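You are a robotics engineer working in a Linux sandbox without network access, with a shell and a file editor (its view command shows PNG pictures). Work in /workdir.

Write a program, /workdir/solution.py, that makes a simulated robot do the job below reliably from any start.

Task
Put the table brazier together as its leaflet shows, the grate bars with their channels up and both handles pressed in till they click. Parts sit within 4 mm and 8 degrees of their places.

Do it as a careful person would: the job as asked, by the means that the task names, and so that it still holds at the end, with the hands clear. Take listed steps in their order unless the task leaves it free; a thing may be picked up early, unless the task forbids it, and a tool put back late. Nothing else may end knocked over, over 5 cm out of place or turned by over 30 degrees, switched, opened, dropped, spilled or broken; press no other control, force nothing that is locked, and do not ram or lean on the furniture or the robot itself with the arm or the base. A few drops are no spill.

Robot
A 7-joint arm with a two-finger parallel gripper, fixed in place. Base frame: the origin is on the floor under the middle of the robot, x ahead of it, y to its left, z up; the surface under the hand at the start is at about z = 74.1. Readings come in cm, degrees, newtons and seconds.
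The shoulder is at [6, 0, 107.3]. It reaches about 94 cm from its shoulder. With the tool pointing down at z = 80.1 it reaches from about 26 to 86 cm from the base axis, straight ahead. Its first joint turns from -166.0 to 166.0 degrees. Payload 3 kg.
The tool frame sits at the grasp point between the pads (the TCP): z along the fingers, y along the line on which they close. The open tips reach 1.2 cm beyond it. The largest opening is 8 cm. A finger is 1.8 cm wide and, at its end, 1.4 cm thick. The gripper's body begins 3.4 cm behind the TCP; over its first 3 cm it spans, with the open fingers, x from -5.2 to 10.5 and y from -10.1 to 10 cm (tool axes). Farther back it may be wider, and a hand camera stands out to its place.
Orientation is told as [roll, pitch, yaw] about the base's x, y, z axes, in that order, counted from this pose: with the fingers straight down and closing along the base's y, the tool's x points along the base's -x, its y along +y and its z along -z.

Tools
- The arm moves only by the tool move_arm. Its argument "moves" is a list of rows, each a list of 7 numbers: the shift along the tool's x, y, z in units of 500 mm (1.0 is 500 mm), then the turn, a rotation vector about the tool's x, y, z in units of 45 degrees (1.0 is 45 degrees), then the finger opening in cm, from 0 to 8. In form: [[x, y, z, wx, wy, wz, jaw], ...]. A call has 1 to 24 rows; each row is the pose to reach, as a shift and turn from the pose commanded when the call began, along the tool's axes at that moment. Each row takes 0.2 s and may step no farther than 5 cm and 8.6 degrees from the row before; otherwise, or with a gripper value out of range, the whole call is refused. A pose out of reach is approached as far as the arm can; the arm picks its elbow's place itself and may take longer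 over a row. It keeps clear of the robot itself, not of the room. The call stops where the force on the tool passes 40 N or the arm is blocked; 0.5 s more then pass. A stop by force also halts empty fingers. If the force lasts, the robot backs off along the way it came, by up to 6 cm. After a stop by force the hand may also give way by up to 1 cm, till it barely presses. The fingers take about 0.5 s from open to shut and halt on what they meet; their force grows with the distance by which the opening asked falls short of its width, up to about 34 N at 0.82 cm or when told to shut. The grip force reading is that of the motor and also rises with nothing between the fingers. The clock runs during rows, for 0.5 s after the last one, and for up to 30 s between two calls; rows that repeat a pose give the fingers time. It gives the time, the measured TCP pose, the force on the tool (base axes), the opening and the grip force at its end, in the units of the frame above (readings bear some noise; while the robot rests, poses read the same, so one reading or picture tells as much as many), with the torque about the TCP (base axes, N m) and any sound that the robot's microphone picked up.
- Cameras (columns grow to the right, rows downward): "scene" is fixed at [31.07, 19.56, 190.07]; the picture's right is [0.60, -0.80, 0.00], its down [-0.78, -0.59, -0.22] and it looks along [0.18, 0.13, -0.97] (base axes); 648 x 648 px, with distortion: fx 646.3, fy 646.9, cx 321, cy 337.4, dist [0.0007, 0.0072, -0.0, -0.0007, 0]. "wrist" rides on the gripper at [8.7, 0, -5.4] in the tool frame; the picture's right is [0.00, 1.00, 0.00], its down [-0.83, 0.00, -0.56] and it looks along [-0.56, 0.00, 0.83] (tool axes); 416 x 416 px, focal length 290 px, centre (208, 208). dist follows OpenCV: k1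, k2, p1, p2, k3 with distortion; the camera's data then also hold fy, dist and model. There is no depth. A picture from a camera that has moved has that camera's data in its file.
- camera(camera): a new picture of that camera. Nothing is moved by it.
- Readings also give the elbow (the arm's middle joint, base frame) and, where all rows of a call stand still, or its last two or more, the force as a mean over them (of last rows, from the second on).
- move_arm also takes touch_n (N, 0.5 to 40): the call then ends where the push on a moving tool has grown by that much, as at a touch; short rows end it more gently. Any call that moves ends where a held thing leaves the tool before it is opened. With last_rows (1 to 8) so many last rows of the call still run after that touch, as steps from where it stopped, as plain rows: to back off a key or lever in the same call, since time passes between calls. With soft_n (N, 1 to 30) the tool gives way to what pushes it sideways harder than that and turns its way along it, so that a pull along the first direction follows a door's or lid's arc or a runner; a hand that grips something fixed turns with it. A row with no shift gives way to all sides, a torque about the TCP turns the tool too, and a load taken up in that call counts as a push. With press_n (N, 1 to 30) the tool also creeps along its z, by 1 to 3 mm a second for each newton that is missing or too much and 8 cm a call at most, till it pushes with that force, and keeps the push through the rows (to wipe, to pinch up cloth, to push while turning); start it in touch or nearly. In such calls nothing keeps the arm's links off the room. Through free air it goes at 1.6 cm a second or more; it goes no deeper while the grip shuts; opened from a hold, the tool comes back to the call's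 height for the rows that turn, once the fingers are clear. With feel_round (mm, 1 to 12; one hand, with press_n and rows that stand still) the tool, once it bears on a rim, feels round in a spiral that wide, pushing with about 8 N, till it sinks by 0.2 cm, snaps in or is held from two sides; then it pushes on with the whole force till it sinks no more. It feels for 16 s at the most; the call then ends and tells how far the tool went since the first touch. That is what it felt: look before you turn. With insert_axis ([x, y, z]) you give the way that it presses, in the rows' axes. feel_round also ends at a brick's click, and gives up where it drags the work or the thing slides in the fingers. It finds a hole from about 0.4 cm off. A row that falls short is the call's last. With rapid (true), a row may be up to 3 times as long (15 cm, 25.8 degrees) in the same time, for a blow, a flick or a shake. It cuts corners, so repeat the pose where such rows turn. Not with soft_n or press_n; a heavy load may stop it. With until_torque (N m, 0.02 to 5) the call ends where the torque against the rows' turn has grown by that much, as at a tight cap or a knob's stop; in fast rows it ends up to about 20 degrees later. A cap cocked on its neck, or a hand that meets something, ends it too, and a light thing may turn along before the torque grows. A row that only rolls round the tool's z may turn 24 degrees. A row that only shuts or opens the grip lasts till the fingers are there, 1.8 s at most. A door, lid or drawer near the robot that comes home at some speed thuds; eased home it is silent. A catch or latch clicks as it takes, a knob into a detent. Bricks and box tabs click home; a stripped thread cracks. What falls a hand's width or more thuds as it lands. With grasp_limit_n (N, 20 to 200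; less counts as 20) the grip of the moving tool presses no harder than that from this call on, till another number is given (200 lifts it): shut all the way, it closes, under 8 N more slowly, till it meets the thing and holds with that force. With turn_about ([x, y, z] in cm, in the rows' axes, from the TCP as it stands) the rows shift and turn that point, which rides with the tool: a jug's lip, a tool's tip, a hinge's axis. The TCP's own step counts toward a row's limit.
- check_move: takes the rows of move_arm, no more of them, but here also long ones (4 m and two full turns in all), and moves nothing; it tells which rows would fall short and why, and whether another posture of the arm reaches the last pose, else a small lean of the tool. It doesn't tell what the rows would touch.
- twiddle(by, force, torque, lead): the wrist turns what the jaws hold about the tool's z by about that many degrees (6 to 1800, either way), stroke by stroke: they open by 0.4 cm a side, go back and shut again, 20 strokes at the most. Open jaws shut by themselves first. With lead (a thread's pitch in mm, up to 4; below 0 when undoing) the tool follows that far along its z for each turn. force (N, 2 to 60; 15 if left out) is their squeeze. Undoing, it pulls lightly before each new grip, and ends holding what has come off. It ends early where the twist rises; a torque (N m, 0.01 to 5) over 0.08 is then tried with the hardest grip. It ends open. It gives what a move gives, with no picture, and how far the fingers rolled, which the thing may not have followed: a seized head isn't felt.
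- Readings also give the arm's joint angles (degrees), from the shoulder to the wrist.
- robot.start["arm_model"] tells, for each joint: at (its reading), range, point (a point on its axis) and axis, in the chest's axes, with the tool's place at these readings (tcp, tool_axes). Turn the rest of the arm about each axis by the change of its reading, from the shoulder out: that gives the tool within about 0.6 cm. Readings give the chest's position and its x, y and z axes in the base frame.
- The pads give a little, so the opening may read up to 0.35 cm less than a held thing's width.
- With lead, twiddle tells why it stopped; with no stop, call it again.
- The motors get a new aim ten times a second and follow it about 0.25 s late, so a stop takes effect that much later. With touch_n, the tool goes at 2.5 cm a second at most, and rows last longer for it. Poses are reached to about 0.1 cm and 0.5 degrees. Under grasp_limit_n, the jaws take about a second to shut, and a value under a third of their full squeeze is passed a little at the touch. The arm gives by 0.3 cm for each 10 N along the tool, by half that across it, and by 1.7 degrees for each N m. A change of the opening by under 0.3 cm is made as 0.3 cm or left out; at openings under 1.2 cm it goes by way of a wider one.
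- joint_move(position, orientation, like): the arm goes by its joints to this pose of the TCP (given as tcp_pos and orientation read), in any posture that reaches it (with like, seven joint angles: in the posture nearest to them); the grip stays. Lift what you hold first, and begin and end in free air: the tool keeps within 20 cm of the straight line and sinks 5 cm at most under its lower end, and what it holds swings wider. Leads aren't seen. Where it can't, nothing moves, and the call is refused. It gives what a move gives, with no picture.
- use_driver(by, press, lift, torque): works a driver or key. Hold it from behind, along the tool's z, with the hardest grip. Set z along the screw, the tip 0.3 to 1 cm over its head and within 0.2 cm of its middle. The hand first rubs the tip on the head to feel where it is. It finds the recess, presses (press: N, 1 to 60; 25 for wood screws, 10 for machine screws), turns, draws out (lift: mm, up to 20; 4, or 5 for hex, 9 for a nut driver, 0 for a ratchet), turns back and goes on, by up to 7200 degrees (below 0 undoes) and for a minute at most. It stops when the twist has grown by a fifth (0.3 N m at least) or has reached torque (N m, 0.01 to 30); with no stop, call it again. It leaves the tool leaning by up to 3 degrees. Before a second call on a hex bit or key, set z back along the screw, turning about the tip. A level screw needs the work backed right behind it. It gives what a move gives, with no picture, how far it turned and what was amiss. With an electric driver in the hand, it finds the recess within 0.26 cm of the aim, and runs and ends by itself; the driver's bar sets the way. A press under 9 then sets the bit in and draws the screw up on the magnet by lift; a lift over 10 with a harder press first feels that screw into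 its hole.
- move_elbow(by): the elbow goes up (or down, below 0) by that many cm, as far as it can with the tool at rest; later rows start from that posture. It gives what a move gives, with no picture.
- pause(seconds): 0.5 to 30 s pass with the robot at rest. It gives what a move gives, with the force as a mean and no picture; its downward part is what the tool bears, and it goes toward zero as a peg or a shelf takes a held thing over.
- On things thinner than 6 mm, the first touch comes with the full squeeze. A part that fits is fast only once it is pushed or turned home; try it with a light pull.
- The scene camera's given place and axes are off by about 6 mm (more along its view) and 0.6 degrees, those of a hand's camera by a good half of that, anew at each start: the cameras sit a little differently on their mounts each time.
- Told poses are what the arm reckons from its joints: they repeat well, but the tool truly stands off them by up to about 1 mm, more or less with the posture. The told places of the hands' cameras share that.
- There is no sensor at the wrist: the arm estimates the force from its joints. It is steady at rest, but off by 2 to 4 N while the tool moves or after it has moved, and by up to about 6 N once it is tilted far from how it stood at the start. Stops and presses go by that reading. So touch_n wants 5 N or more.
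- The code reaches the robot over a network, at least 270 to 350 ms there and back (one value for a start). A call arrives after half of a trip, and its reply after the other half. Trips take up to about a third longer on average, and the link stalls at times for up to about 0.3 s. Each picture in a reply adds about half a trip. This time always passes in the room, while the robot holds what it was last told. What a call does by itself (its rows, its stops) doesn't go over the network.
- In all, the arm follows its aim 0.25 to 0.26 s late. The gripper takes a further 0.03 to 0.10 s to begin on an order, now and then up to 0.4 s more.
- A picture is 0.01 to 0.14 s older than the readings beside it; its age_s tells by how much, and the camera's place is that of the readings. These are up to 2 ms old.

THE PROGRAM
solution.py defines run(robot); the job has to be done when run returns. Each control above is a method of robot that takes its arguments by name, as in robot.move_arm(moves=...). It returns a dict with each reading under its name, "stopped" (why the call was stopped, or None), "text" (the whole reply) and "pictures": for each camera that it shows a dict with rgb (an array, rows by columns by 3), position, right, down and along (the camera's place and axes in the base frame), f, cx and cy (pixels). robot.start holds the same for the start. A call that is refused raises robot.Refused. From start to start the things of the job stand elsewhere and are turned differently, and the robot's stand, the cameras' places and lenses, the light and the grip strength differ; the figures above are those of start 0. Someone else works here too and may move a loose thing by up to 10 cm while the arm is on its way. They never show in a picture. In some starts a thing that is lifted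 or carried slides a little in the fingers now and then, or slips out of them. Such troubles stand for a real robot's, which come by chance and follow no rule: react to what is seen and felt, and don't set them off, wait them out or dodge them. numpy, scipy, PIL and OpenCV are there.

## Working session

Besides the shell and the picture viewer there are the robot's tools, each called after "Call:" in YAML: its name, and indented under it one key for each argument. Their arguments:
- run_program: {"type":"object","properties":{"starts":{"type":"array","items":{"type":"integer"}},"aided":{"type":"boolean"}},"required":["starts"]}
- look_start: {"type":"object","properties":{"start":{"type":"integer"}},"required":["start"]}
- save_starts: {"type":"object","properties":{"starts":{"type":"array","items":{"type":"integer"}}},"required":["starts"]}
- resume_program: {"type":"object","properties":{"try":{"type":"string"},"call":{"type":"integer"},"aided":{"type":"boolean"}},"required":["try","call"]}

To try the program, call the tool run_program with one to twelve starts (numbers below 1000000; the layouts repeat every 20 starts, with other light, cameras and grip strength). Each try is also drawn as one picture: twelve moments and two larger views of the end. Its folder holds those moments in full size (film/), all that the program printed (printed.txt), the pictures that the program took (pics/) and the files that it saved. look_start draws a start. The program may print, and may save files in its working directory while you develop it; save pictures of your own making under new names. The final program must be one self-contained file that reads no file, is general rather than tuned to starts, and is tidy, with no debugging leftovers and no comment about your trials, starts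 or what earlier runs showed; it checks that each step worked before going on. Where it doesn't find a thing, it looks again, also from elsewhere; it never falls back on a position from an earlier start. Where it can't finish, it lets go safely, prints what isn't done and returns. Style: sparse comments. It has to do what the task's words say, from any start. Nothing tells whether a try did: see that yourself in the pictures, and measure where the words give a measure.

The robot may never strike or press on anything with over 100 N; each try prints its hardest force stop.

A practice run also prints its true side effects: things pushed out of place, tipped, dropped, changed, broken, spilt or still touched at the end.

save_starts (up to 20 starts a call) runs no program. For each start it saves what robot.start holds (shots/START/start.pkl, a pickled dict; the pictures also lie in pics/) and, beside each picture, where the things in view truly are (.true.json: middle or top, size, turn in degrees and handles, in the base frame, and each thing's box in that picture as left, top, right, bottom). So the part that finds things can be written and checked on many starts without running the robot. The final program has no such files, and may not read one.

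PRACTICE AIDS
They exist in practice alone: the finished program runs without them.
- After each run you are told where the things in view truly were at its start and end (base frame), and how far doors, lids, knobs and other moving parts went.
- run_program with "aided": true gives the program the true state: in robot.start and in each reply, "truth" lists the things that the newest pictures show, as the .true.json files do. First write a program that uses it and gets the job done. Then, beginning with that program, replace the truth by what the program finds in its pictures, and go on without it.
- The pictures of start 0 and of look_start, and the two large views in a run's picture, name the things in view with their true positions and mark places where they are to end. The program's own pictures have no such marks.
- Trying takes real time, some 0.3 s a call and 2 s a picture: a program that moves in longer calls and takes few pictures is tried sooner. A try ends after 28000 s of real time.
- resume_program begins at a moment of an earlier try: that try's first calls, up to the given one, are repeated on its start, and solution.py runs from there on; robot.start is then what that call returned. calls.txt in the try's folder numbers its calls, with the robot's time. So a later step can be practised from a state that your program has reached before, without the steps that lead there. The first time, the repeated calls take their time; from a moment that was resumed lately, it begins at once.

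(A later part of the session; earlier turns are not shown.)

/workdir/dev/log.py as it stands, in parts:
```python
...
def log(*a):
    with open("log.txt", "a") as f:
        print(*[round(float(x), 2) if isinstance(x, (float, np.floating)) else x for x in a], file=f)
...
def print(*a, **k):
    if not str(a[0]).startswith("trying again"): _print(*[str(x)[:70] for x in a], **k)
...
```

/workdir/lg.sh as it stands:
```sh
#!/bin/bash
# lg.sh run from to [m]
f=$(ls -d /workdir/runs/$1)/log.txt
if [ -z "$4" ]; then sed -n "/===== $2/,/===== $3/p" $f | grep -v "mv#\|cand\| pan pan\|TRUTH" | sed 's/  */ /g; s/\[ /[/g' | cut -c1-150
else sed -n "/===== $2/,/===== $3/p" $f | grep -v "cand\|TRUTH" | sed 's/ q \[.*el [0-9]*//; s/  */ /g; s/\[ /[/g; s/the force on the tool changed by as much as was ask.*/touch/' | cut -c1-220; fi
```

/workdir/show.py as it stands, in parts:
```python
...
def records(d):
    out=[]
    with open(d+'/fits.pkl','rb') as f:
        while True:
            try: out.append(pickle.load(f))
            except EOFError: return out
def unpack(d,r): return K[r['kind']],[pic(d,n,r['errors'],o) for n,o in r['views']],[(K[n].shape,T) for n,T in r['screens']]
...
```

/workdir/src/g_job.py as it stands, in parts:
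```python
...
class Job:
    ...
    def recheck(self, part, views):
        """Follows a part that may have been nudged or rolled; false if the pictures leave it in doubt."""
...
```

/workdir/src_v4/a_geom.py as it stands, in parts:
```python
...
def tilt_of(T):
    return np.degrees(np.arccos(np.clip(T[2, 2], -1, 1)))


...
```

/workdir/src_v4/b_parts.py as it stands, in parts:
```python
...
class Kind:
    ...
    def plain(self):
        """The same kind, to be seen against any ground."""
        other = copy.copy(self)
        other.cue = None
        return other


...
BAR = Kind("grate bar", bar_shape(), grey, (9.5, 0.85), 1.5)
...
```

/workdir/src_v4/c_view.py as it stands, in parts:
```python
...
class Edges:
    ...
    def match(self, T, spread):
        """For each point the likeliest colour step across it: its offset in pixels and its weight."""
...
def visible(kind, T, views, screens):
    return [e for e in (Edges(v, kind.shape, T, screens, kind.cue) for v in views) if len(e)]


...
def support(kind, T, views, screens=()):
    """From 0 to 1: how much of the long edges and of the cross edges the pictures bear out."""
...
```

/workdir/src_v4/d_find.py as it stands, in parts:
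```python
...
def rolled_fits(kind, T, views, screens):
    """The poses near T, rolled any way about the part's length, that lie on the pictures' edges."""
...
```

```bash
cd /workdir; cat src/c_view.py; cat dev/rev.py dev/lib.py show.py t38.py
```

```text
# ---------------------------------------------------------------- pictures

MOUNT = np.array([[0, -0.827, -0.5622, 8.63], [1, 0, 0, 0], [0, -0.5622, 0.827, -5.3], [0, 0, 0, 1]])
DIRECTIONS = 12


class View:
    """A picture. `errors` holds, for each camera, how it truly sits against its told place."""

    def __init__(self, picture, camera, errors, opening=8.0):
        self.camera, self.errors, self.opening = camera, errors, opening
        self.told = shift(*picture["position"])
        axes = np.array([picture[k] for k in ("right", "down", "along")], float).T
        self.told[:3, :3] = Rotation.from_matrix(axes).as_matrix()
        self.tool = self.told @ inv(MOUNT) if camera == "wrist" else None
        self.focal = np.array([picture["f"], picture.get("fy", picture["f"])])
        self.centre = np.array([picture["cx"], picture["cy"]]) - 0.5
        rgb = np.ascontiguousarray(picture["rgb"], dtype=np.uint8)
        if picture.get("dist") is not None:
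            K = np.diag([*self.focal, 1.0])
            K[:2, 2] = self.centre
            rgb = cv2.undistort(rgb, K, np.array(picture["dist"], float))
        self.rgb = rgb
        self.image = cv2.GaussianBlur(rgb.astype(np.float32), (0, 0), 0.6)
        self.size = np.array(rgb.shape[1::-1])
        self._maps, self._rise = {}, (None, None)

    @property
    def pose(self):
        return self.told @ self.errors[self.camera]

    def pixels(self, local):
        return local[..., :2] / np.maximum(local[..., 2:], 0.1) * self.focal + self.centre

    def project(self, points):
        return self.pixels(carry(inv(self.pose), points))

    def rays(self, pixels):
        flat = (pixels - self.centre) / self.focal
        return unit(np.concatenate([flat, np.ones_like(flat[..., :1])], -1) @ self.pose[:3, :3].T)

    def inside(self, pixels, margin=3):
        return ((pixels > margin) & (pixels < self.size - 1 - margin)).all(-1)

    def sample(self, pixels, image=None):
        grid = np.asarray(pixels, np.float32)
        flat = grid.reshape(len(grid), -1, 2)
        out = cv2.remap(self.image if image is None else image, flat[..., 0], flat[..., 1],
                        cv2.INTER_LINEAR, borderMode=cv2.BORDER_REPLICATE)
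        return out.reshape(grid.shape[:-1] + out.shape[2:])

    def fingers(self):
        if self.tool is None:
            return []
        return [(FINGER, self.tool @ turn(z=a) @ shift(y=self.opening / 2)) for a in (0, 180)]

    def clear(self, points, screens=(), fingers=True):
        """Which points are in the picture and behind none of the (shape, pose) screens."""
        local = carry(inv(self.pose), points)
        free = (local[:, 2] > 2) & self.inside(self.pixels(local))
        for shape, T in list(screens) + (self.fingers() if fingers else []):
            back = inv(T)
            grown = 0.1 if shape is FINGER else -0.02
            free[free] = ~shape.hides(carry(back, points[free]), carry(back, self.pose[:3, 3]), grown)
        return free

    def tint_rise(self, cue, slack):
        if self._rise[0] != (cue, slack):
            self._rise = (cue, slack), rising(cue(*np.moveaxis(self.image, 2, 0)), slack / 2)
        return self._rise[1]

    def edge_maps(self, slack):
        """For each direction, how much of an edge lies within `slack` pixels, in hundredths."""
        if slack not in self._maps:
            gx, gy = (cv2.Sobel(self.image, cv2.CV_32F, *d, scale=1 / 8) for d in ((1, 0), (0, 1)))
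            light = cv2.GaussianBlur(self.image.mean(2), (0, 0), 2) + 40
            xx, xy, yy = ((a * b).sum(2) / light ** 2 for a, b in ((gx, gx), (gx, gy), (gy, gy)))
            maps = []
            for a in np.arange(DIRECTIONS) * np.pi / DIRECTIONS:
                c, s = float(np.cos(a)), float(np.sin(a))
                power = c * c * xx + 2 * c * s * xy + s * s * yy
                m = power / (power + 0.05 ** 2) * (power / (xx + yy + 1e-9)) ** 6
                m = cv2.dilate(m, np.ones((2 * int(slack / 2) + 1,) * 2, np.uint8))
                m = cv2.GaussianBlur(m, (0, 0), slack / 2)
                maps.append(np.rint(100 * m - 50 * cv2.blur(m, (21, 21))).astype(np.int8))
            self._maps[slack] = np.array(maps)
        return self._maps[slack]


class Edges:
    """The edges of a shape that one picture shows."""

    def __init__(self, view, shape, T, screens=(), cue=None):
        index, out = shape.facing(carry(inv(T), view.pose[:3, 3]))
        free = view.clear(carry(T, shape.points[index]), screens, shape is not FINGER)
        self.view, self.cue, self.out = view, cue, out[free]
        self.points, self.tangents = shape.points[index[free]], shape.tangents[index[free]]
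        rays = unit(self.points - carry(inv(T), view.pose[:3, 3]))
        self.crosswise = abs((unit(np.cross(rays, self.tangents)) * unit(np.cross(rays, [1, 0, 0]))).sum(1)) < 0.9

    def __len__(self):
        return len(self.points)

    def trace(self, T):
        """Camera coordinates, pixels, picture normals, and whether these point off the shape."""
        M = inv(self.view.pose) @ T
        local = carry(M, self.points)
        pixels = self.view.pixels(local)
        along, out = (self.view.pixels(local + 0.01 * d @ M[:3, :3].T) - pixels
                      for d in (self.tangents, self.out))
        normals = unit(np.c_[-along[:, 1], along[:, 0]])
        return local, pixels, normals, np.sign((out * normals).sum(1))

    def match(self, T, spread):
        """For each point the likeliest colour step across it: its offset in pixels and its weight."""
        local, pixels, normals, outward = self.trace(T)
        s = np.arange(-np.ceil(2.5 * spread) - 1, np.ceil(2.5 * spread) + 1.01, 0.5)
        line = pixels[:, None] + s[:, None] * normals[:, None]
        side = np.c_[normals[:, 1], -normals[:, 0]][:, None]
        profile = sum(self.view.sample(line + k * side) for k in (-1.5, 0, 1.5)) / 3
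        slope = np.linalg.norm(profile[:, 2:] - profile[:, :-2], axis=2)
        a, b, c = slope[:, :-2], slope[:, 1:-1], slope[:, 2:]
        peak = (b > a) & (b >= c)
        offsets = s[2:-2] + np.where(peak, 0.25 * (c - a) / np.maximum(2 * b - a - c, 1e-6), 0)
        power = (b / (profile[:, 2:-2].mean(2) + 40)) ** 2
        likely = peak * power / (power + 0.05 ** 2) * np.exp(-0.5 * (offsets / spread) ** 2)
        if self.cue:
            tint = self.cue(*np.moveaxis(profile, 2, 0))
            fall = (tint[:, :-4] - tint[:, 4:]) * outward[:, None]
            likely *= np.where(outward[:, None] == 0, 0.7, 0.55 + 0.45 * np.tanh(5 * fall))
        best = np.arange(len(self)), likely.argmax(1)
        return local, normals, offsets[best], likely[best]

    def scores(self, T, poses, slack):
        """How well each of the poses near T lies on picture edges, summed for long and cross edges."""
        _, _, normals, outward = self.trace(T)
        way = np.round(np.arctan2(normals[:, 1], normals[:, 0]) * DIRECTIONS / np.pi).astype(int)
        M = (inv(self.view.pose) @ poses).astype(np.float32)
        sums = np.zeros((2, len(poses)))
        for k, group in enumerate((~self.crosswise, self.crosswise)):
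            use = np.flatnonzero(group)
            if len(use):
                use = use[np.linspace(0, len(use) - 1, min(len(use), 120)).astype(int)]
                local = self.points[use] @ M[:, :3, :3].transpose(0, 2, 1) + M[:, None, :3, 3]
                at = np.clip(self.view.pixels(local).round(), 0, self.view.size - 1).astype(int)
                u, v = at[..., 0], at[..., 1]
                score = self.view.edge_maps(slack)[way[use] % DIRECTIONS, v, u] / 100
                if self.cue:
                    rise = self.view.tint_rise(self.cue, slack)[v, u]
                    score = score - (rise * (normals * outward[:, None])[use]).sum(-1)
                sums[k] = score.mean(1) * group.sum()
        return sums


def rising(tint, blur):
    """The direction in which a tint rises, of length near 1 at a clear step."""
    smooth = cv2.GaussianBlur(tint, (0, 0), blur)
    g = np.dstack([cv2.Sobel(smooth, cv2.CV_32F, *d, scale=0.3 * blur) for d in ((1, 0), (0, 1))])
    return g / np.sqrt((g ** 2).sum(2, keepdims=True) + 0.25)


def grid(*axes):
    """Poses for all combinations of (reach, step) along x, y, z and about x, y, z."""
    ticks = [np.arange(-round(a[0] / a[1]), round(a[0] / a[1]) + 1) * a[1] if a else [0] for a in axes]
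    d = np.array(list(itertools.product(*ticks, *[[0]] * (6 - len(axes)))), float)
    poses = np.tile(np.eye(4), (len(d), 1, 1))
    poses[:, :3, 3] = d[:, :3]
    poses[:, :3, :3] = Rotation.from_rotvec(d[:, 3:], degrees=True).as_matrix()
    return poses


def visible(kind, T, views, screens):
    return [e for e in (Edges(v, kind.shape, T, screens, kind.cue) for v in views) if len(e)]


def search(kind, T, views, offsets, slack, screens=(), count=1):
    """The few of these offsets from a pose that suit the pictures best, each with its score."""
    edges = visible(kind, T, views, screens)
    if not edges:
        return [(0.0, T)]
    counts = sum(np.array([(~e.crosswise).sum(), e.crosswise.sum()]) for e in edges)
    score = 1 / (counts + 8) @ sum(e.scores(T, T @ offsets, slack) for e in edges)
    corners = offsets[:, :3, :3] @ box(*kind.half, (0, kind.height)).T + offsets[:, :3, 3:]
    found = []
    for _ in range(count):
        best = score.argmax()
        found.append((score[best], T @ offsets[best]))
        score[abs(corners - corners[best]).max((1, 2)) < 0.45] = -9
    return found


def pulls(edges, T, spread):
    """Weighted misses, and how they change with the shape's pose and with the camera's."""
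    local, normals, miss, weight = edges.match(T, spread)
    g = normals * edges.view.focal / local[:, 2:]
    g = np.c_[g, -(g * local[:, :2]).sum(1) / local[:, 2]]
    own = g @ (inv(edges.view.pose) @ T)[:3, :3]
    J = np.c_[own, np.radians(np.cross(edges.points, own)), -g, -np.radians(np.cross(local, g))]
    root = np.sqrt(weight) / max(spread, 1.2)
    return miss * root, J * root[:, None]


def fit(kind, T, views, sigma, screens=(), spreads=(3, 2, 1.3, 0.9), prior=None):
    """Moves a pose onto the pictures' edges; sigma is how far it is expected to be from the prior."""
    prior = T if prior is None else prior
    stiff = 1 / np.array(sigma, float) ** 2
    for spread in spreads:
        edges = visible(kind, T, views, screens)
        for _ in range(3):
            H, b = np.diag(stiff), -stiff * untwist(inv(prior) @ T)
            for e in edges:
                miss, J = pulls(e, T, spread)
                H, b = H + J[:, :6].T @ J[:, :6], b + J[:, :6].T @ miss
            T = T @ twist(np.linalg.solve(H, b))
    return T


def support(kind, T, views, screens=()):
    """From 0 to 1: how much of the long edges and of the cross edges the pictures bear out."""
    edges = visible(kind, T, views, screens)
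    if not edges:
        return 0.0
    weight = np.concatenate([e.match(T, 1.3)[3] for e in edges])
    cross = np.concatenate([e.crosswise for e in edges])
    share = np.where(cross, min(4.0, (~cross).sum() / max(cross.sum(), 1)), 1.0)
    return float((weight * share).sum() / (share.sum() + 3))


def exposure(kind, T, views, screens):
    """How much of a part the pictures show, counted in whole views of it."""
    return sum(map(len, visible(kind, T, views, screens))) / len(kind.shape.facing(np.array([9, 12, 30]))[0])


def evidence(kind, T, views, screens):
    """Above zero where the pictures speak for a pose, and the more so the more they show of it."""
    return (support(kind.plain(), T, views, screens) - 0.55) * exposure(kind, T, views, screens)


def settle(kind, T, views, offsets, sigma, screens=(), count=2, slack=3):
    """The pose near T that the pictures bear out best, with its support."""
    starts = [T] + [S for _, S in search(kind, T, views, offsets, slack, screens, count)]
    fits = [fit(kind, S, views, sigma, screens, (3, 1.8, 1.1)) for S in starts]
    return max(((support(kind, S, views, screens), S) for S in fits), key=first)


def calibrate(kind, T, views, sigma, camera_sigma, spreads=(3, 2, 1.3, 0.9, 0.7)):
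    """Fits how the camera truly sits, together with a thing's pose. The fingers count as marks."""
    errors, camera = views[0].errors, views[0].camera
    stiff, prior = 1 / np.r_[sigma, camera_sigma] ** 2, T
    for spread in spreads:
        edges = visible(kind, T, views, ()) if kind else []
        marks = [(Edges(v, shape, pose), pose) for v in views for shape, pose in v.fingers()]
        for _ in range(3):
            H, b = np.diag(stiff), -stiff * np.r_[untwist(inv(prior) @ T), untwist(errors[camera])]
            for e, pose in [(e, T) for e in edges] + marks:
                miss, J = pulls(e, pose, spread)
                if pose is not T:
                    J[:, :6] = 0
                H, b = H + J.T @ J, b + J.T @ miss
            d = np.linalg.solve(H, b)
            T, errors[camera] = T @ twist(d[:6]), errors[camera] @ twist(d[6:])
    return T


def find_fingers(views):
    offsets = grid((1.2, 0.1), (1.2, 0.1), (1.2, 0.2))
    score = 0
    for v in views:
        for shape, pose in v.fingers():
            score += Edges(v, shape, pose).scores(pose, v.pose @ offsets @ inv(v.pose) @ pose, 3).sum(0)
    views[0].errors["wrist"] = views[0].errors["wrist"] @ inv(offsets[np.argmax(score)])
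    calibrate(None, np.eye(4), views, np.ones(6), [0.5] * 3 + [0.15] * 3)


class Plan:
    """A picture laid out on a level plane, in the axes of a frame."""

    CELL = 0.25

    def __init__(self, view, frame, x, y):
        X, Y = np.meshgrid(*(np.arange(*span(a), self.CELL) for a in (x, y)))
        points = carry(frame, np.dstack([X, Y, 0 * X]))
        coarse = view.clear(points[::2, ::2].reshape(-1, 3)).reshape(X[::2, ::2].shape).astype(np.uint8)
        known = cv2.resize(cv2.erode(coarse, np.ones((3, 3))), X.shape[::-1])
        known[len(known) // 2, known.shape[1] // 2] |= not known.any()
        left, top, width, height = cv2.boundingRect(known)
        crop = slice(top, top + height), slice(left, left + width)
        self.frame, self.points, self.known = frame, points[crop], known[crop] > 0
        self.image = view.sample(view.project(self.points))

    def outlines(self, kind, count):
        """The places where the outline of a kind stands out most."""
        rise = rising(kind.tint(*np.moveaxis(self.image, 2, 0)), 1.3) * self.known[..., None]
        n = int(np.hypot(*kind.half) / self.CELL) + 2

        def score(yaw):
            R = turn(z=yaw)[:2, :2]
            cells = (kind.rim[:, :2] @ R.T / self.CELL).round().astype(int) + n
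            kernel = np.zeros((2 * n + 1, 2 * n + 1, 2), np.float32)
            np.add.at(kernel, (cells[:, 1], cells[:, 0]), -kind.rim[:, 2:] @ R.T)
            return sum(cv2.filter2D(rise[..., k].copy(), -1, kernel[..., k].copy()) for k in (0, 1))

        step = 180 if kind is POT else 2.5 if kind.half[0] > 9 else 5
        return self.peaks(score, step, kind.half, count)

    def dark_patches(self, half, count):
        red = self.image[..., 0] / np.percentile(self.image[self.known][:, 0], 60)
        darkness = (np.clip(2.5 - 5 * red, -1, 1) * self.known).astype(np.float32)
        X, Y = np.meshgrid(*[np.arange(-75, 76) * self.CELL] * 2)

        def score(yaw):
            inside = (abs(carry(turn(z=-yaw), np.dstack([X, Y, 0 * X]))[..., :2]) < half).all(2)
            return cv2.filter2D(darkness, -1, (inside / inside.sum()).astype(np.float32))

        return self.peaks(score, 4, half, count)

    def peaks(self, score, step, half, count):
        scores = np.array([score(yaw) for yaw in np.arange(0, 180, step)])
        best, yaws = np.where(self.known, scores.max(0), -9), scores.argmax(0) * step
        found = []
        for _ in range(count):
            i = np.unravel_index(best.argmax(), best.shape)
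            T = level(self.points[i], yaw_of(self.frame) + yaws[i])
            found.append((best[i], T))
            best[(abs(carry(inv(T), self.points)[..., :2]) < np.add(half, 1)).all(2)] = -9
        return found
exec(open('/workdir/show.py').read().split("if __name__")[0])
import os
def reviews(pattern, lacking=True):
    out=[]
    for d in sorted(glob.glob('/workdir/runs/'+pattern)):
        if os.path.exists(d+'/reviews.pkl'):
            L=open(d+'/log.txt').read().split('NOTE review\n')
            for st,l in zip(states(d.split('/')[-1],'reviews'),L):
                st['dir']=d;st['name']=d.split('/')[-1].replace('_start','/')+'#%d'%st['n']
                st.setdefault('homes',[p[:2] for p in states(d.split('/')[-1])[0]['parts']])
                st['slip']='slipped' in l.split('MISHAP')[-1]
                cur=l.split('===== ')[-1].split('\n')[0].rstrip('0123456789 ')
                st['kind']=K.get(cur)
                if st['slip'] or not lacking: out.append(st)
    return out
def views_of(st): return [pic(st['dir'],n,st['errors'],o) for n,o in st['views']]
def truths_of(st):
    seen={}
    for tr in st['truths']:
        for t in tr or []: seen[(t['name'],tuple(np.round(t['centre'],0)))]=t
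    return list(seen.values())
import glob,pickle,json,sys,time
for f in sorted(glob.glob('/workdir/src/*.py')): exec(compile(open(f).read(),f,'exec'))
np.set_printoptions(precision=2,suppress=True,linewidth=200)
def truth(s):
    seen={}
    for c in('scene','wrist'):
        for t in json.load(open(f'/workdir/shots/{s}/pics/000_{c}.true.json'))['things']: seen[(t['name'],tuple(t['centre']))]=t
    return list(seen.values())
def overlay(v,items,S=832,bx=None,screens=(),g=.7,text=''):
    x0,y0,w=bx or (0,0,v.size[0]);k=S/w
    im=cv2.resize((255*(v.rgb[y0:y0+w,x0:x0+w]/255.)**g).astype(np.uint8),(S,S),interpolation=cv2.INTER_CUBIC)
    for it in items:
        e=Edges(v,it[0],it[1],[s for s in screens if s[1] is not it[1]])
        if len(e):
            for p in e.trace(it[1])[1]: cv2.circle(im,tuple(int(x) for x in ((p+.5-[x0,y0])*k-.5)*16),14,it[2] if len(it)>2 else (0,255,0),-1,cv2.LINE_AA,4)
    cv2.putText(im,text,(4,16),0,.55,(255,255,0),2)
    return im
def sheet(ims,out='/workdir/v/a.png',n=3):
    ims=list(ims)+[0*ims[0]]*(-len(ims)%n)
    cv2.imwrite(out,np.vstack([np.hstack(ims[i:i+n]) for i in range(0,len(ims),n)])[...,::-1])
def log(*a): print(*[round(float(x), 2) if isinstance(x, (float, np.floating)) else x for x in a])
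def load(d):
    st,pics=pickle.load(open(f'/workdir/{d}/pics.pkl','rb'));err={'scene':np.eye(4),'wrist':np.eye(4)};V={};tr={}
    for tag,cam,p,o,t in pics:
        V.setdefault(tag,[]).append(View(p,cam,err,o))
        for x in t or []: tr[(x['name'],tuple(x['centre']))]=x
    return st,V,err,list(tr.values())
def states(run,name='states'):
    fh=open(glob.glob('/workdir/runs/'+run)[0]+'/%s.pkl'%name,'rb');S=[]
    while True:
        try: S.append(pickle.load(fh))
        except EOFError: return S
PL=PLACES
def bench_of(st):
    K={k.name:k for k in (*KIT,*STANDS.values())};b=Bench(st['frame'],st['leaflets']);b.pan.pose=st['pan']
    b.homes=[Part(K[n],T) for n,T in st.get('homes',())]
    b.stands=[Part(K[n],T) for n,T in st['rails']]
    for n,T,place,*more in st['parts']:
        b.parts.append(Part(K[n],T,*more));b.parts[-1].place=next((p for p in PL if p.name==place),None)
    return b
exec(open('/workdir/dev/lib.py').read())
from PIL import Image
K={k.name:k for k in (PAN,*KIT,*STANDS.values())}
def pic(d,n,err,opening=8):
    calls=[int(l.split()[0]) for l in open(d+'/calls.txt') if l.rstrip().endswith('camera')]
    fs=sorted(glob.glob(f'{d}/pics/*.png'),key=lambda f:int(f.split('/')[-1].split('_')[0]))
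    f=fs[calls.index(n)-len(calls)];j=json.load(open(f[:-3]+'json'));j['rgb']=np.array(Image.open(f).convert('RGB'));return View(j,f[:-4].split('_')[-1],err,opening)
def records(d):
    out=[]
    with open(d+'/fits.pkl','rb') as f:
        while True:
            try: out.append(pickle.load(f))
            except EOFError: return out
def unpack(d,r): return K[r['kind']],[pic(d,n,r['errors'],o) for n,o in r['views']],[(K[n].shape,T) for n,T in r['screens']]
if __name__=='__main__':
    ims=[]
    for a in sys.argv[1:]:
        if '_' in a: d=glob.glob('/workdir/runs/'+a)[0];R=records(d);continue
        a=str(max(int(l.split()[0]) for l in open(d+'/calls.txt') if l.rstrip().endswith('camera') and int(l.split()[0])<=int(a)));rs=[r for r in R if r['n']==int(a)]
        if not rs: ims.append(overlay(pic(d,int(a),R[0]['errors']),[],416,text=a));continue
        k,vs,sc=unpack(d,rs[-1])
        ims.append(overlay(vs[-1],[(K[r['kind']].shape,r['pose'],(0,255,0) if r['tag']!='pan' else (255,0,255)) for r in rs],416,text=a))
    sheet(ims,n=min(3,len(ims)))
exec(open('/workdir/dev/rev.py').read())
from multiprocessing import Pool
cv2.setNumThreads(1)
R=[r for r in reviews(sys.argv[1],False) if not sys.argv[2:] or any(a in r['name'] for a in sys.argv[2:])]
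def log(*a): pass
log_review=log_fit=log
def desc(b,part,g,goal):
    if g is None: return 'NONE'
    m=b.easiest(b.picks(part,g),part)[1];e=b.easiest(b.puts(part,goal,g.hold,g.pinch) if g.direct else b.lays(b.rests(part,goal),g.hold,g.pinch),part)[1]
    return f"pinch{g.pinch.tilt} hand{untwist(g.hand@DOWN)[[0,2,4]].round(1)} lean{tilt_of(m.tool@DOWN):.0f} askew{np.degrees(np.arcsin((inv(m.tool)@m.pose@g.pinch.frame)[1,2])):.0f} room{np.array(b.room(m.tool,m.opening,part)).round(1)}{' awk'*int(g.awkward)} -> {'put' if g.direct else 'lay'}{carry(inv(b.pan.pose),e.pose[:3,3]).round()} t{tilt_of(e.pose):.0f} lean{tilt_of(e.tool@DOWN):.0f}"
def one(i):
    st=R[i];job=Job.__new__(Job);b=job.bench=bench_of(st);V=views_of(st);job.circle=lambda s:V;job.clicked=set();t=time.time()
    job.review(st['spot']);s='%s %.0fs'%(st['name'],time.time()-t)
    for part in [p for p in b.parts if p.stray]:
        t=time.time();goal=b.pan.pose@next(p for p in job.undone() if p.kind is part.kind).pose
        c,g=b.plan(part,goal);s+=f"\n   {part.kind.name}{carry(inv(b.pan.pose),part.centre).round()} t{tilt_of(part.pose):.0f} cost {c:.0f} "+desc(b,part,g,goal)
        if g is None or g.awkward:
            r=b.clearing(part,goal,c,b.pushing);s+=' push '+str(r and ((b.pan.pose[:3,:3].T@r[1]).round(),round(tilt_of(r[0].tool@DOWN))))
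            if not r: r=b.clearing(part,goal,c,b.dragging);s+=' drag '+str(r and r[1].round())
        s+=' %.0fs'%(time.time()-t)
    print(s,flush=True)
    return st['name'],dict(st,parts=[(p.kind.name,p.pose,p.place and p.place.name,p.stray) for p in b.parts],kind=None)
if __name__=='__main__':
    with Pool(2) as p: O=dict(p.map(one,range(len(R)),1))
    old=pickle.load(open('dev/reviewed.pkl','rb')) if os.path.exists('dev/reviewed.pkl') else {}
    pickle.dump({**old,**O},open('dev/reviewed.pkl','wb'))
```

```bash
cd /workdir; export OMP_NUM_THREADS=1 OPENBLAS_NUM_THREADS=1; python3 show.py 029_start19 237 239 241 243 245 274
```

```text
(no output)
```

View /workdir/v/a.png

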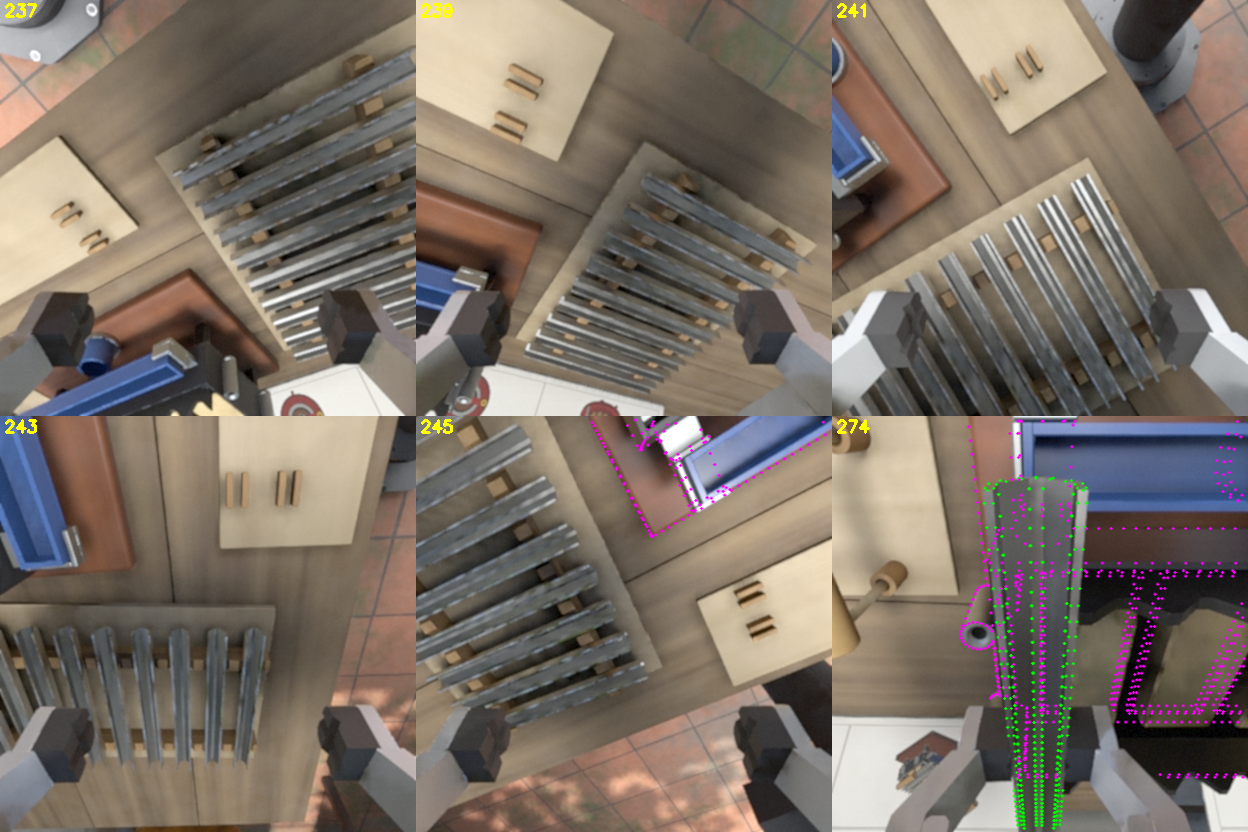

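```bash
cd /workdir; export OMP_NUM_THREADS=1 OPENBLAS_NUM_THREADS=1; cat > t41.py <<'EOF'
exec(open('/workdir/dev/rev.py').read())
from multiprocessing import Pool
cv2.setNumThreads(1)
J=[]
for d in sorted(glob.glob('runs/029*')+glob.glob('runs/023*')):
    R=[r for r in records(d) if r['kind']=='grate bar' and r['tag']=='refit' and len(r['views'])==2]
    J+=[(d,r) for r in R[1::9][:3]]
def parts(kind,T,views,screens):
    edges = visible(kind, T, views, screens)
    w = np.concatenate([e.match(T, 1.3)[3] for e in edges]);c=np.concatenate([e.crosswise for e in edges]);o=np.concatenate([abs(e.out).sum(1)>0 for e in edges])
    return np.array([w[~c&o].mean(),w[~c&~o].mean(),w[c].mean() if c.any() else 0])
def one(i):
    d,r=J[i];k,V,sc=unpack(d,r)
    F=[(support(BAR.plain(),T,V,sc),tilt_of(T),T) for T in rolled_fits(BAR,r['pose'],V,sc)]
    a=max((f for f in F if f[1]<12),key=first);b=max((f for f in F if f[1]>20),key=first)
    print(d[5:],r['n'],'z%.0f'%r['pose'][2,3],'%.2f'%a[0],parts(BAR.plain(),a[2],V,sc),'| %.2f t%.0f'%b[:2],parts(BAR.plain(),b[2],V,sc),flush=True)
with Pool(2) as p: p.map(one,range(len(J)),1)
EOF
time python3 t41.py
```

```text
023_start61 280 z85 0.81 [0.89 0.78 0.84] | 0.67 t63 [0.74 0.7  0.51]
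023_start61 340 z85 0.80 [0.82 0.8  0.84] | 0.67 t89 [0.7  0.69 0.57]
023_start61 380 z85 0.83 [0.78 0.85 0.82] | 0.67 t56 [0.77 0.65 0.42]
023_start63 307 z85 0.85 [0.88 0.85 0.85] | 0.71 t60 [0.79 0.73 0.54]
023_start63 393 z77 0.82 [0.84 0.81 0.84] | 0.66 t61 [0.68 0.72 0.5 ]
023_start63 449 z85 0.87 [0.87 0.88 0.87] | 0.71 t61 [0.79 0.75 0.48]
023_start66 289 z84 0.85 [0.89 0.83 0.87] | 0.69 t85 [0.77 0.69 0.51]
023_start66 349 z84 0.83 [0.82 0.84 0.84] | 0.67 t94 [0.87 0.54 0.56]
023_start66 390 z84 0.85 [0.9  0.83 0.84] | 0.70 t63 [0.77 0.7  0.6 ]
023_start69 250 z85 0.79 [0.89 0.76 0.79] | 0.67 t60 [0.73 0.69 0.56]
023_start69 310 z85 0.79 [0.81 0.77 0.85] | 0.71 t89 [0.76 0.7  0.62]
023_start69 350 z85 0.79 [0.75 0.79 0.87] | 0.71 t56 [0.79 0.66 0.56]
023_start71 246 z85 0.90 [0.91 0.9  0.86] | 0.78 t62 [0.87 0.79 0.61]
023_start71 306 z85 0.89 [0.88 0.9  0.87] | 0.75 t61 [0.83 0.79 0.56]
023_start71 346 z85 0.88 [0.94 0.87 0.89] | 0.76 t120 [0.87 0.76 0.63]
023_start72 252 z84 0.74 [0.79 0.73 0.72] | 0.64 t63 [0.75 0.65 0.42]
023_start72 312 z84 0.72 [0.65 0.75 0.72] | 0.64 t94 [0.81 0.54 0.53]
023_start72 352 z84 0.77 [0.67 0.82 0.75] | 0.73 t139 [0.85 0.71 0.49]
023_start74 246 z85 0.82 [0.84 0.81 0.83] | 0.70 t121 [0.83 0.66 0.53]
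023_start74 306 z85 0.81 [0.85 0.8  0.81] | 0.71 t90 [0.77 0.72 0.55]
023_start74 346 z85 0.83 [0.73 0.88 0.84] | 0.68 t125 [0.74 0.68 0.53]
023_start75 251 z84 0.80 [0.82 0.8  0.81] | 0.70 t65 [0.79 0.71 0.52]
023_start75 311 z84 0.80 [0.77 0.8  0.84] | 0.67 t65 [0.75 0.7  0.49]
023_start75 351 z84 0.83 [0.89 0.8  0.85] | 0.68 t63 [0.76 0.69 0.55]
029_start11 321 z85 0.85 [0.86 0.84 0.87] | 0.76 t64 [0.83 0.79 0.59]
029_start11 433 z85 0.89 [0.89 0.89 0.89] | 0.74 t64 [0.82 0.76 0.55]
029_start11 514 z85 0.87 [0.84 0.87 0.91] | 0.74 t138 [0.83 0.77 0.43]
029_start12 252 z84 0.76 [0.78 0.76 0.77] | 0.68 t111 [0.89 0.57 0.42]
029_start12 312 z84 0.74 [0.67 0.76 0.76] | 0.67 t63 [0.77 0.66 0.51]
029_start12 352 z84 0.76 [0.67 0.8  0.75] | 0.68 t57 [0.77 0.62 0.55]
029_start19 292 z85 0.77 [0.76 0.78 0.77] | 0.68 t81 [0.8  0.67 0.42]
029_start36 285 z84 0.79 [0.78 0.79 0.81] | 0.71 t62 [0.8  0.73 0.52]
029_start36 488 z84 0.79 [0.75 0.79 0.83] | 0.66 t63 [0.77 0.67 0.47]
029_start36 545 z84 0.81 [0.83 0.8  0.83] | 0.70 t127 [0.76 0.77 0.51]
real	0m27.009s
user	0m51.913s
sys	0m0.196s
```

```bash
cd /workdir; export OMP_NUM_THREADS=1 OPENBLAS_NUM_THREADS=1; ./lg.sh 029_start36 "handle 1" "XXX" | grep -v "^seated\|recheck \(grate\|fire\|comb\|gutter\|grease\).*False" | head -90; python3 show.py 029_start36 713 717 721 753 757 773
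```

```text
===== handle 1
plan 0.13 [0. 0.] [0. -0.03 -0. ]
 lean 1.33 wrist -32.71 54.11 3.3 [4. 1.85]
 #693 refit handle moved [0.02 -0.04 0.01 -0.17 -0.15 -0.21] support 0.56
 lean 1.2 wrist -32.89 54.08 3.3 [4. 1.86]
 #695 refit handle moved [0.16 -0.25 0.06 -2.07 -1.15 0.24] support 0.67
 lean 0.04 wrist -32.62 53.68 3.3 [4.04 1.92]
put [0. 0. 0. 0. 0. -0.] [0.89 5.49] 60.5 -58.94
NOTE DROP handle [10. -4. 22.]
MISHAP the part slipped out of the fingers
NOTE review
NOTE sign handle 0.29
 #721 stray handle moved [0. 0. 0. -0. 0. -0.] support 0.87
NOTE found 0.87 [12. -15. 3.] 85 
===== handle 1
plan 9.51 [70. 0.] [0. 0.01 6. ]
NOTE review
 recheck handle 0.7 84.71 True None
===== handle 1
plan 9.51 [70. 0.] [0. 0.01 6. ]
 lean 9.81 wrist -9.56 40.59 3.29 [0.59 1.56]
MISHAP the fingers did not get round the handle
NOTE review
 recheck handle 0.32 83.7 True None
NOTE sign handle 0.62
 #759 stray handle moved [0. -0. 0. 0. 0. -0.] support 0.68
NOTE found 0.68 [12. -15. 2.] 77 
NOTE unsure handle False
===== handle 1
plan 9.14 [50. 0.] [-2. 0.03 12. ]
 lean 19.58 wrist -14.75 36.34 3.29 [0.5 2.43]
MISHAP the fingers did not get round the handle
NOTE review
 recheck handle 0.29 78.72 True None
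NOTE sign handle 0.99
 #775 stray handle moved [-0. 0. 0. 0. 0. 0.] support 1.01
NOTE found 1.01 [14. -14. 2.] 95 
NOTE unsure handle False
===== handle 1
plan 18.97 [70. 0.] [0. 0.01 6. ]
 lean 20.76 wrist -6.1 38.93 2.49 [0.4 2.03]
 #781 hold handle moved [-0.12 0.04 -0.05 -0.53 0.31 0.78] support 0.72
put [0. -0. 0. 0. -0. 180.] [1.87 2.53] 68.52 116.35
 #785 hold handle moved [0. 0.01 -0. 0. -0.01 -0.02] support 0.78
pressed -0.05 [-7.6 2.6 31.3] snap
 #800 refit handle moved [-0.11 0.01 -0.09 0.18 0.33 0.03] support 0.81
placed handle True [-0.11 0.01 -0.09 0.18 0.33 0.03]
===== handle 2
plan 7.49 [0. 0.] [0. 0.03 12. ]
 lean 13.53 wrist 133.13 69.5 3.3 [4.2 0.53]
 #802 refit handle moved [-0.81 -0.6 -0. 0.34 -0.02 2.2 ] support 0.17
MISHAP the handle is not where it was
NOTE survey
stock handle 0.55 [28.23 3.53 0.78] 4.01
===== handle 2
plan 0.19 [0. 0.] [0. -0.03 -0. ]
 lean 1.9 wrist -34.39 65.56 3.3 [4.02 2.71]
 #827 refit handle moved [0.02 -0.08 0.01 0.08 -0.09 -0.81] support 0.59
 lean 1.76 wrist -35.12 65.53 3.3 [4.03 2.78]
 #829 refit handle moved [0.28 0.01 0.14 -0.13 -2.05 0.44] support 0.64
 lean 0.26 wrist -34.46 64.83 3.3 [4.14 2.78]
put [0. 0. -0. 0. 0. 0.] [0.89 5.49] 59.97 -33.12
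 #835 hold handle moved [-0.08 0.48 0.05 3.76 0.45 -0.05] support 0.8
NOTE DROP handle [15. 2. 18.]
MISHAP the part slipped out of the fingers
NOTE review
NOTE sign handle 0.64
 #857 stray handle moved [0. 0. 0. 0. -0. -0.] support 0.82
NOTE found 0.82 [15. 2. 11.] 0 handle 2
===== handle 2
pressed 0.0 [-7.2 8.3 32.1] snap
 #866 refit handle moved [0.01 -0.01 0.03 0.15 0.07 0.07] support 0.81
placed handle True [0.01 -0.01 0.03 0.15 0.07 0.07]
```

View /workdir/v/a.png

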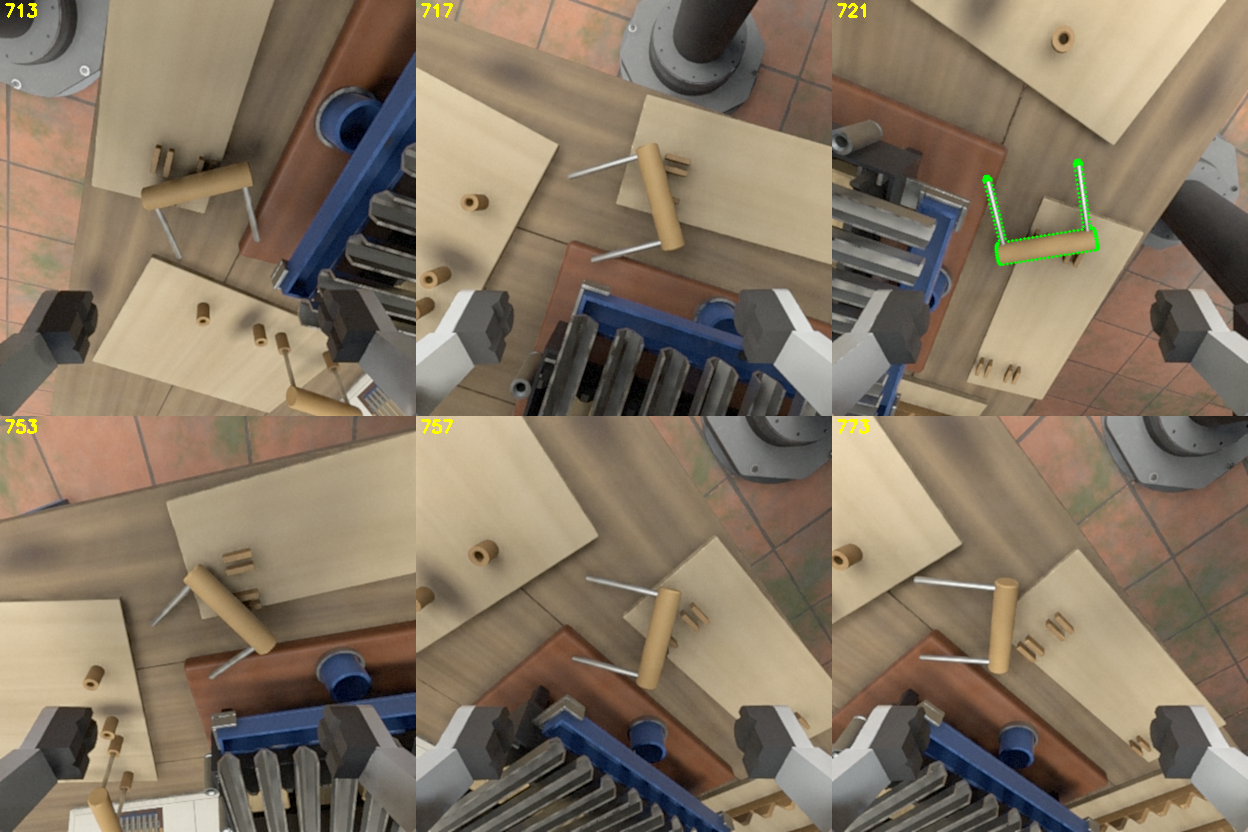

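```bash
cd /workdir; cat > mv.sh <<'EOF'
#!/bin/bash
# mv.sh run from to
awk -v a=$2 -v b=$3 '{ if (match($0,/#[0-9]+/)) n=substr($0,RSTART+1,RLENGTH-1)+0; if (n>=a && n<=b) print }' /workdir/runs/$1/log.txt | grep -v "cand\|TRUTH\|recheck.*False" | sed 's/ q \[.*el [0-9]*//; s/ M \[[^]]*\]//; s/ miss \[[^]]*\]//; s/  */ /g; s/\[ /[/g; s/the force on the tool changed by as much as was ask.*/touch/' | cut -c1-170
EOF
chmod +x mv.sh; ./mv.sh 029_start36 733 738;  ./mv.sh 029_start36 760 765; echo; ./mv.sh 029_start12 44 50; echo; ./mv.sh 029_start12 481 482;./mv.sh 029_start12 492 492; ./mv.sh 029_start12 510 512; echo; ./mv.sh 029_start19 302 307;./mv.sh 029_start19 445 452
```

```text
 mv#733 t1887.0 n17 [38.59 -35.16 80.7 ] [-7.9 5.5 -6.2] F [0.1 1.5 1.9] jaw 3.29 3.26 0.0 
 mv#734 t1888.6 n4 [38.5 -35.24 79.19] [-7.9 5.5 -6.2] F [-1.8 0.7 2.4] jaw 3.29 3.26 0.1 
 mv#735 t1891.1 n8 [38.52 -35.63 77.02] [-8.2 5.8 -6.2] F [-1.8 1.9 2.8] jaw 3.29 3.26 0.0 {'touch_n': 7} stopped in row 8: touch
 mv#736 t1892.3 n2 [38.53 -35.63 77.02] [-8.3 5.8 -6.2] F [-1.4 2. 3.2] jaw 3.29 3.26 0.1 
 mv#737 t1894.3 n6 [38.49 -35.18 80.16] [-8.1 5.5 -6.5] F [-0.6 1. 1.1] jaw 3.29 3.26 0.1 
MISHAP the fingers did not get round the handle
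 mv#738 t1896.0 n4 [38.44 -35.12 87.41] [-8.1 5.5 -6.5] F [-0.8 0.2 1. ] jaw 3.29 3.26 0.0 
 mv#760 t1988.7 n17 [36.45 -34.68 79.99] [-19.4 -2.7 -7.2] F [-0.4 0.8 1.8] jaw 3.29 3.34 0.0 
 mv#761 t1990.3 n4 [36.46 -35.27 78.58] [-19.4 -2.7 -7.3] F [-0.9 1.9 2.1] jaw 3.29 3.34 0.0 
 mv#762 t1992.1 n8 [36.37 -35.54 77.64] [-19.4 -2.7 -7.3] F [-0.2 1.4 1.3] jaw 3.29 3.34 0.1 {'touch_n': 7} stopped in row 5: touch
 mv#763 t1993.3 n2 [36.39 -35.54 77.64] [-19.4 -2.7 -7.3] F [-0.6 1.3 1.4] jaw 3.29 3.34 0.1 
 mv#764 t1994.9 n4 [36.45 -35. 79.58] [-19.4 -2.4 -7.3] F [-1. 1.1 0.9] jaw 3.29 3.34 0.2 
MISHAP the fingers did not get round the handle
 mv#765 t1996.6 n4 [36.46 -34.99 87.35] [-19.4 -2.4 -7.2] F [-0.9 0.7 0.7] jaw 3.29 3.34 0.1 

 mv#44 t101.9 n1 [59.94 37.44 83. ] [8. -0.1 4.4] F [0. 0.2 -2.2] jaw 0.0 4.37 25.8 
 mv#45 t104.3 n8 [59.93 37.56 81.13] [8. -0.1 4.4] F [-0.9 0.6 -1.4] jaw 0.0 4.37 25.9 {'touch_n': 6} 
seated -0.18 [-0.9 0.6 -1.4]
 mv#46 t105.4 n1 [59.94 37.56 81.18] [8. -0.1 4.4] F [-0.5 0.3 -1.5] jaw 0.0 4.37 26.1 
 mv#47 t106.5 n2 [59.87 37.77 81.25] [8.2 -0.4 4.3] F [-1.6 -0.8 1.2] jaw 4.65 5.04 0.1 stopped in row 2: the force on the tool passed its limit at 40 N (the {'stops so f
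 mv#48 t107.7 n2 [59.92 37.7 81.23] [8.1 -0.3 4.3] F [-0.3 -0.9 -0.9] jaw 4.65 4.68 1.3 {'stops so far': '1, the hardest at 40 N'}
 mv#49 t110.0 n7 [59.9 37.81 83.73] [8.2 -0.3 4.4] F [-0.8 0.9 -1.2] jaw 4.65 4.63 0.2 {'stops so far': '1, the hardest at 40 N'}
 mv#50 t111.6 n4 [59.97 37.73 85.23] [8.2 -0.4 4.4] F [0.1 0.5 -1.1] jaw 4.65 4.63 0.0 {'stops so far': '1, the hardest at 40 N'}

 #481 pan pan moved [0.02 0.03 -0. -0. -0. 0.03] support 0.38 err [0.02 0.01 0.02] tilt 0.0 0
NOTE sign handle 0.35
 mv#482 t1035.2 n24 [52.19 52.33 92.42] [0. 4.4 -13. ] F [0.4 -0.6 -1. ] jaw 8.0 7.98 0.0 {'stops so far': '1, the hardest at 40 N'}
 #492 stray handle moved [0. 0. -0. 0. -0. -0.] support 0.6
NOTE found 0.6 [-23. 1. 2.] 115 
NOTE sign grate bar 0.86
 #492 stray grate bar moved [0. -0. 0. 0. -0. -0.] support 0.85 err [-0.05 -0.08 0.03] tilt 41.4 41
NOTE found 0.85 [-14. 1. 11.] 41 
NOTE unsure grate bar False
===== grate bar 9
plan 8.5 [0. 0.] [-8.1 0.52 -0. ]
 lean 40.8 wrist -99.33 62.79 2.7 [0.98 2.02]
 mv#510 t1111.5 n4 [56.04 36.56 91.55] [0.2 -0.1 4.7] F [0.2 -1.2 -1.5] jaw 8.0 7.98 0.2 {'stops so far': '1, the hardest at 40 N'}
 #511 pan pan moved [-0.01 -0.03 0. -0. 0. -0.03] support 0.49 err [0.01 -0.02 0.02] tilt 0.0 0
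 #511 refit grate bar moved [0.09 0.1 0.01 0.28 0.03 -0.2 ] support 0.75 err [-0.03 0.04 0.08] tilt 0.29 0
placed grate bar True [0.09 0.1 0.01 0.28 0.03 -0.2 ]
 #511 refit grate bar moved [-0.02 0.07 -0. 0.11 -0.03 -0.04] support 0.72 err [-0.01 0.03 0.06] tilt 0.12 0
placed grate bar True [-0.02 0.07 -0. 0.11 -0.03 -0.04]
 #511 refit grate bar moved [0.04 0.09 0.01 -0.24 -0.1 0.21] support 0.7 err [-0.07 0.06 0.08] tilt 0.26 0
placed grate bar True [0.04 0.09 0.01 -0.24 -0.1 0.21]
===== handle 1
MISHAP the hand can't get at the handle
 mv#512 t1119.9 n9 [39.34 15.45 92.49] [0. 4. -43.7] F [-1.1 -0.1 -0.5] jaw 8.0 7.98 0.1 {'stops so far': '1, the hardest at 40 N'}

 #302 pan pan moved [0.03 -0. 0. -0. 0. 0.02] support 0.53 err [-0. -0.12 -0.21] tilt 0.0 0
 recheck grate bar 0.7 0.43 True None
 recheck grate bar 0.65 1.03 True None
 recheck grate bar 0.63 106.4 True None
===== grate bar 2
plan 9.35 [0. 0.] [-2. 0.52 -0. ]
 lean 0.97 wrist 16.24 62.25 2.1 [0.04 0.85]
 mv#303 t752.1 n15 [72.35 24.03 80.92] [-0.1 -1.2 80.8] F [-0.1 -0.5 2.4] jaw 2.1 2.13 0.1 
 mv#304 t753.8 n4 [72.31 23.98 79.32] [-0.1 -1.1 80.8] F [2. 0.5 3. ] jaw 2.1 2.13 0.1 
 mv#305 t755.3 n5 [72.41 23.91 78.92] [-0.1 -1.1 80.8] F [0.2 0.5 2. ] jaw 2.1 2.13 0.0 {'touch_n': 7} stopped in row 4: touch
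 mv#306 t756.5 n2 [72.41 23.92 78.96] [-0.1 -1.1 80.8] F [0.2 0.4 1.9] jaw 2.1 2.13 0.0 
 mv#307 t758.1 n4 [72.37 23.97 80.39] [0.5 -0.9 80.8] F [1.3 0.3 0.2] jaw 2.1 2.13 0.1 
MISHAP the fingers did not get round the grate bar
 #445 stray grate bar moved [-0. 0. -0. -0. -0. 0.] support 0.64 err [-0. -0.01 -0.16] tilt 34.06 34
NOTE found 0.64 [-31. -16. 3.] 34 
 recheck grate bar 0.72 0.85 True None
===== grate bar 4
plan 16.41 [0. 0.] [-2. 0.52 -0. ]
 lean 0.21 wrist 8.84 51.1 2.1 [-0.17 2.77]
 mv#446 t1263.8 n16 [58.9 26.27 80.96] [-0.1 0.2 80.3] F [0.5 -0.2 1. ] jaw 2.1 2.09 0.1 
 mv#447 t1265.4 n4 [58.95 26.31 79.45] [-0.1 0.1 80.3] F [1. 0.7 1. ] jaw 2.1 2.09 0.1 
 mv#448 t1267.3 n5 [58.93 26.29 78.49] [0. 0.1 80.3] F [1. 0.9 1.3] jaw 2.1 2.09 0.0 {'touch_n': 7} stopped in row 5: touch
 mv#449 t1268.5 n2 [58.93 26.29 78.49] [-0.1 0.1 80.3] F [0.5 0.6 1.7] jaw 2.1 2.09 0.0 
 mv#450 t1270.2 n4 [58.97 26.14 80.5 ] [0.3 0.2 80.3] F [-0.5 1.2 -0.8] jaw 2.1 2.09 0.0 
MISHAP the fingers did not get round the grate bar
 mv#451 t1271.8 n4 [58.94 26.2 88.11] [0.3 0.3 80.3] F [0.3 0.1 -0.5] jaw 2.1 2.09 0.1 
 mv#452 t1276.0 n17 [54.13 29.32 93.45] [0. 4.2 -33.8] F [2.4 -1.2 0. ] jaw 8.0 7.98 0.1 
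```

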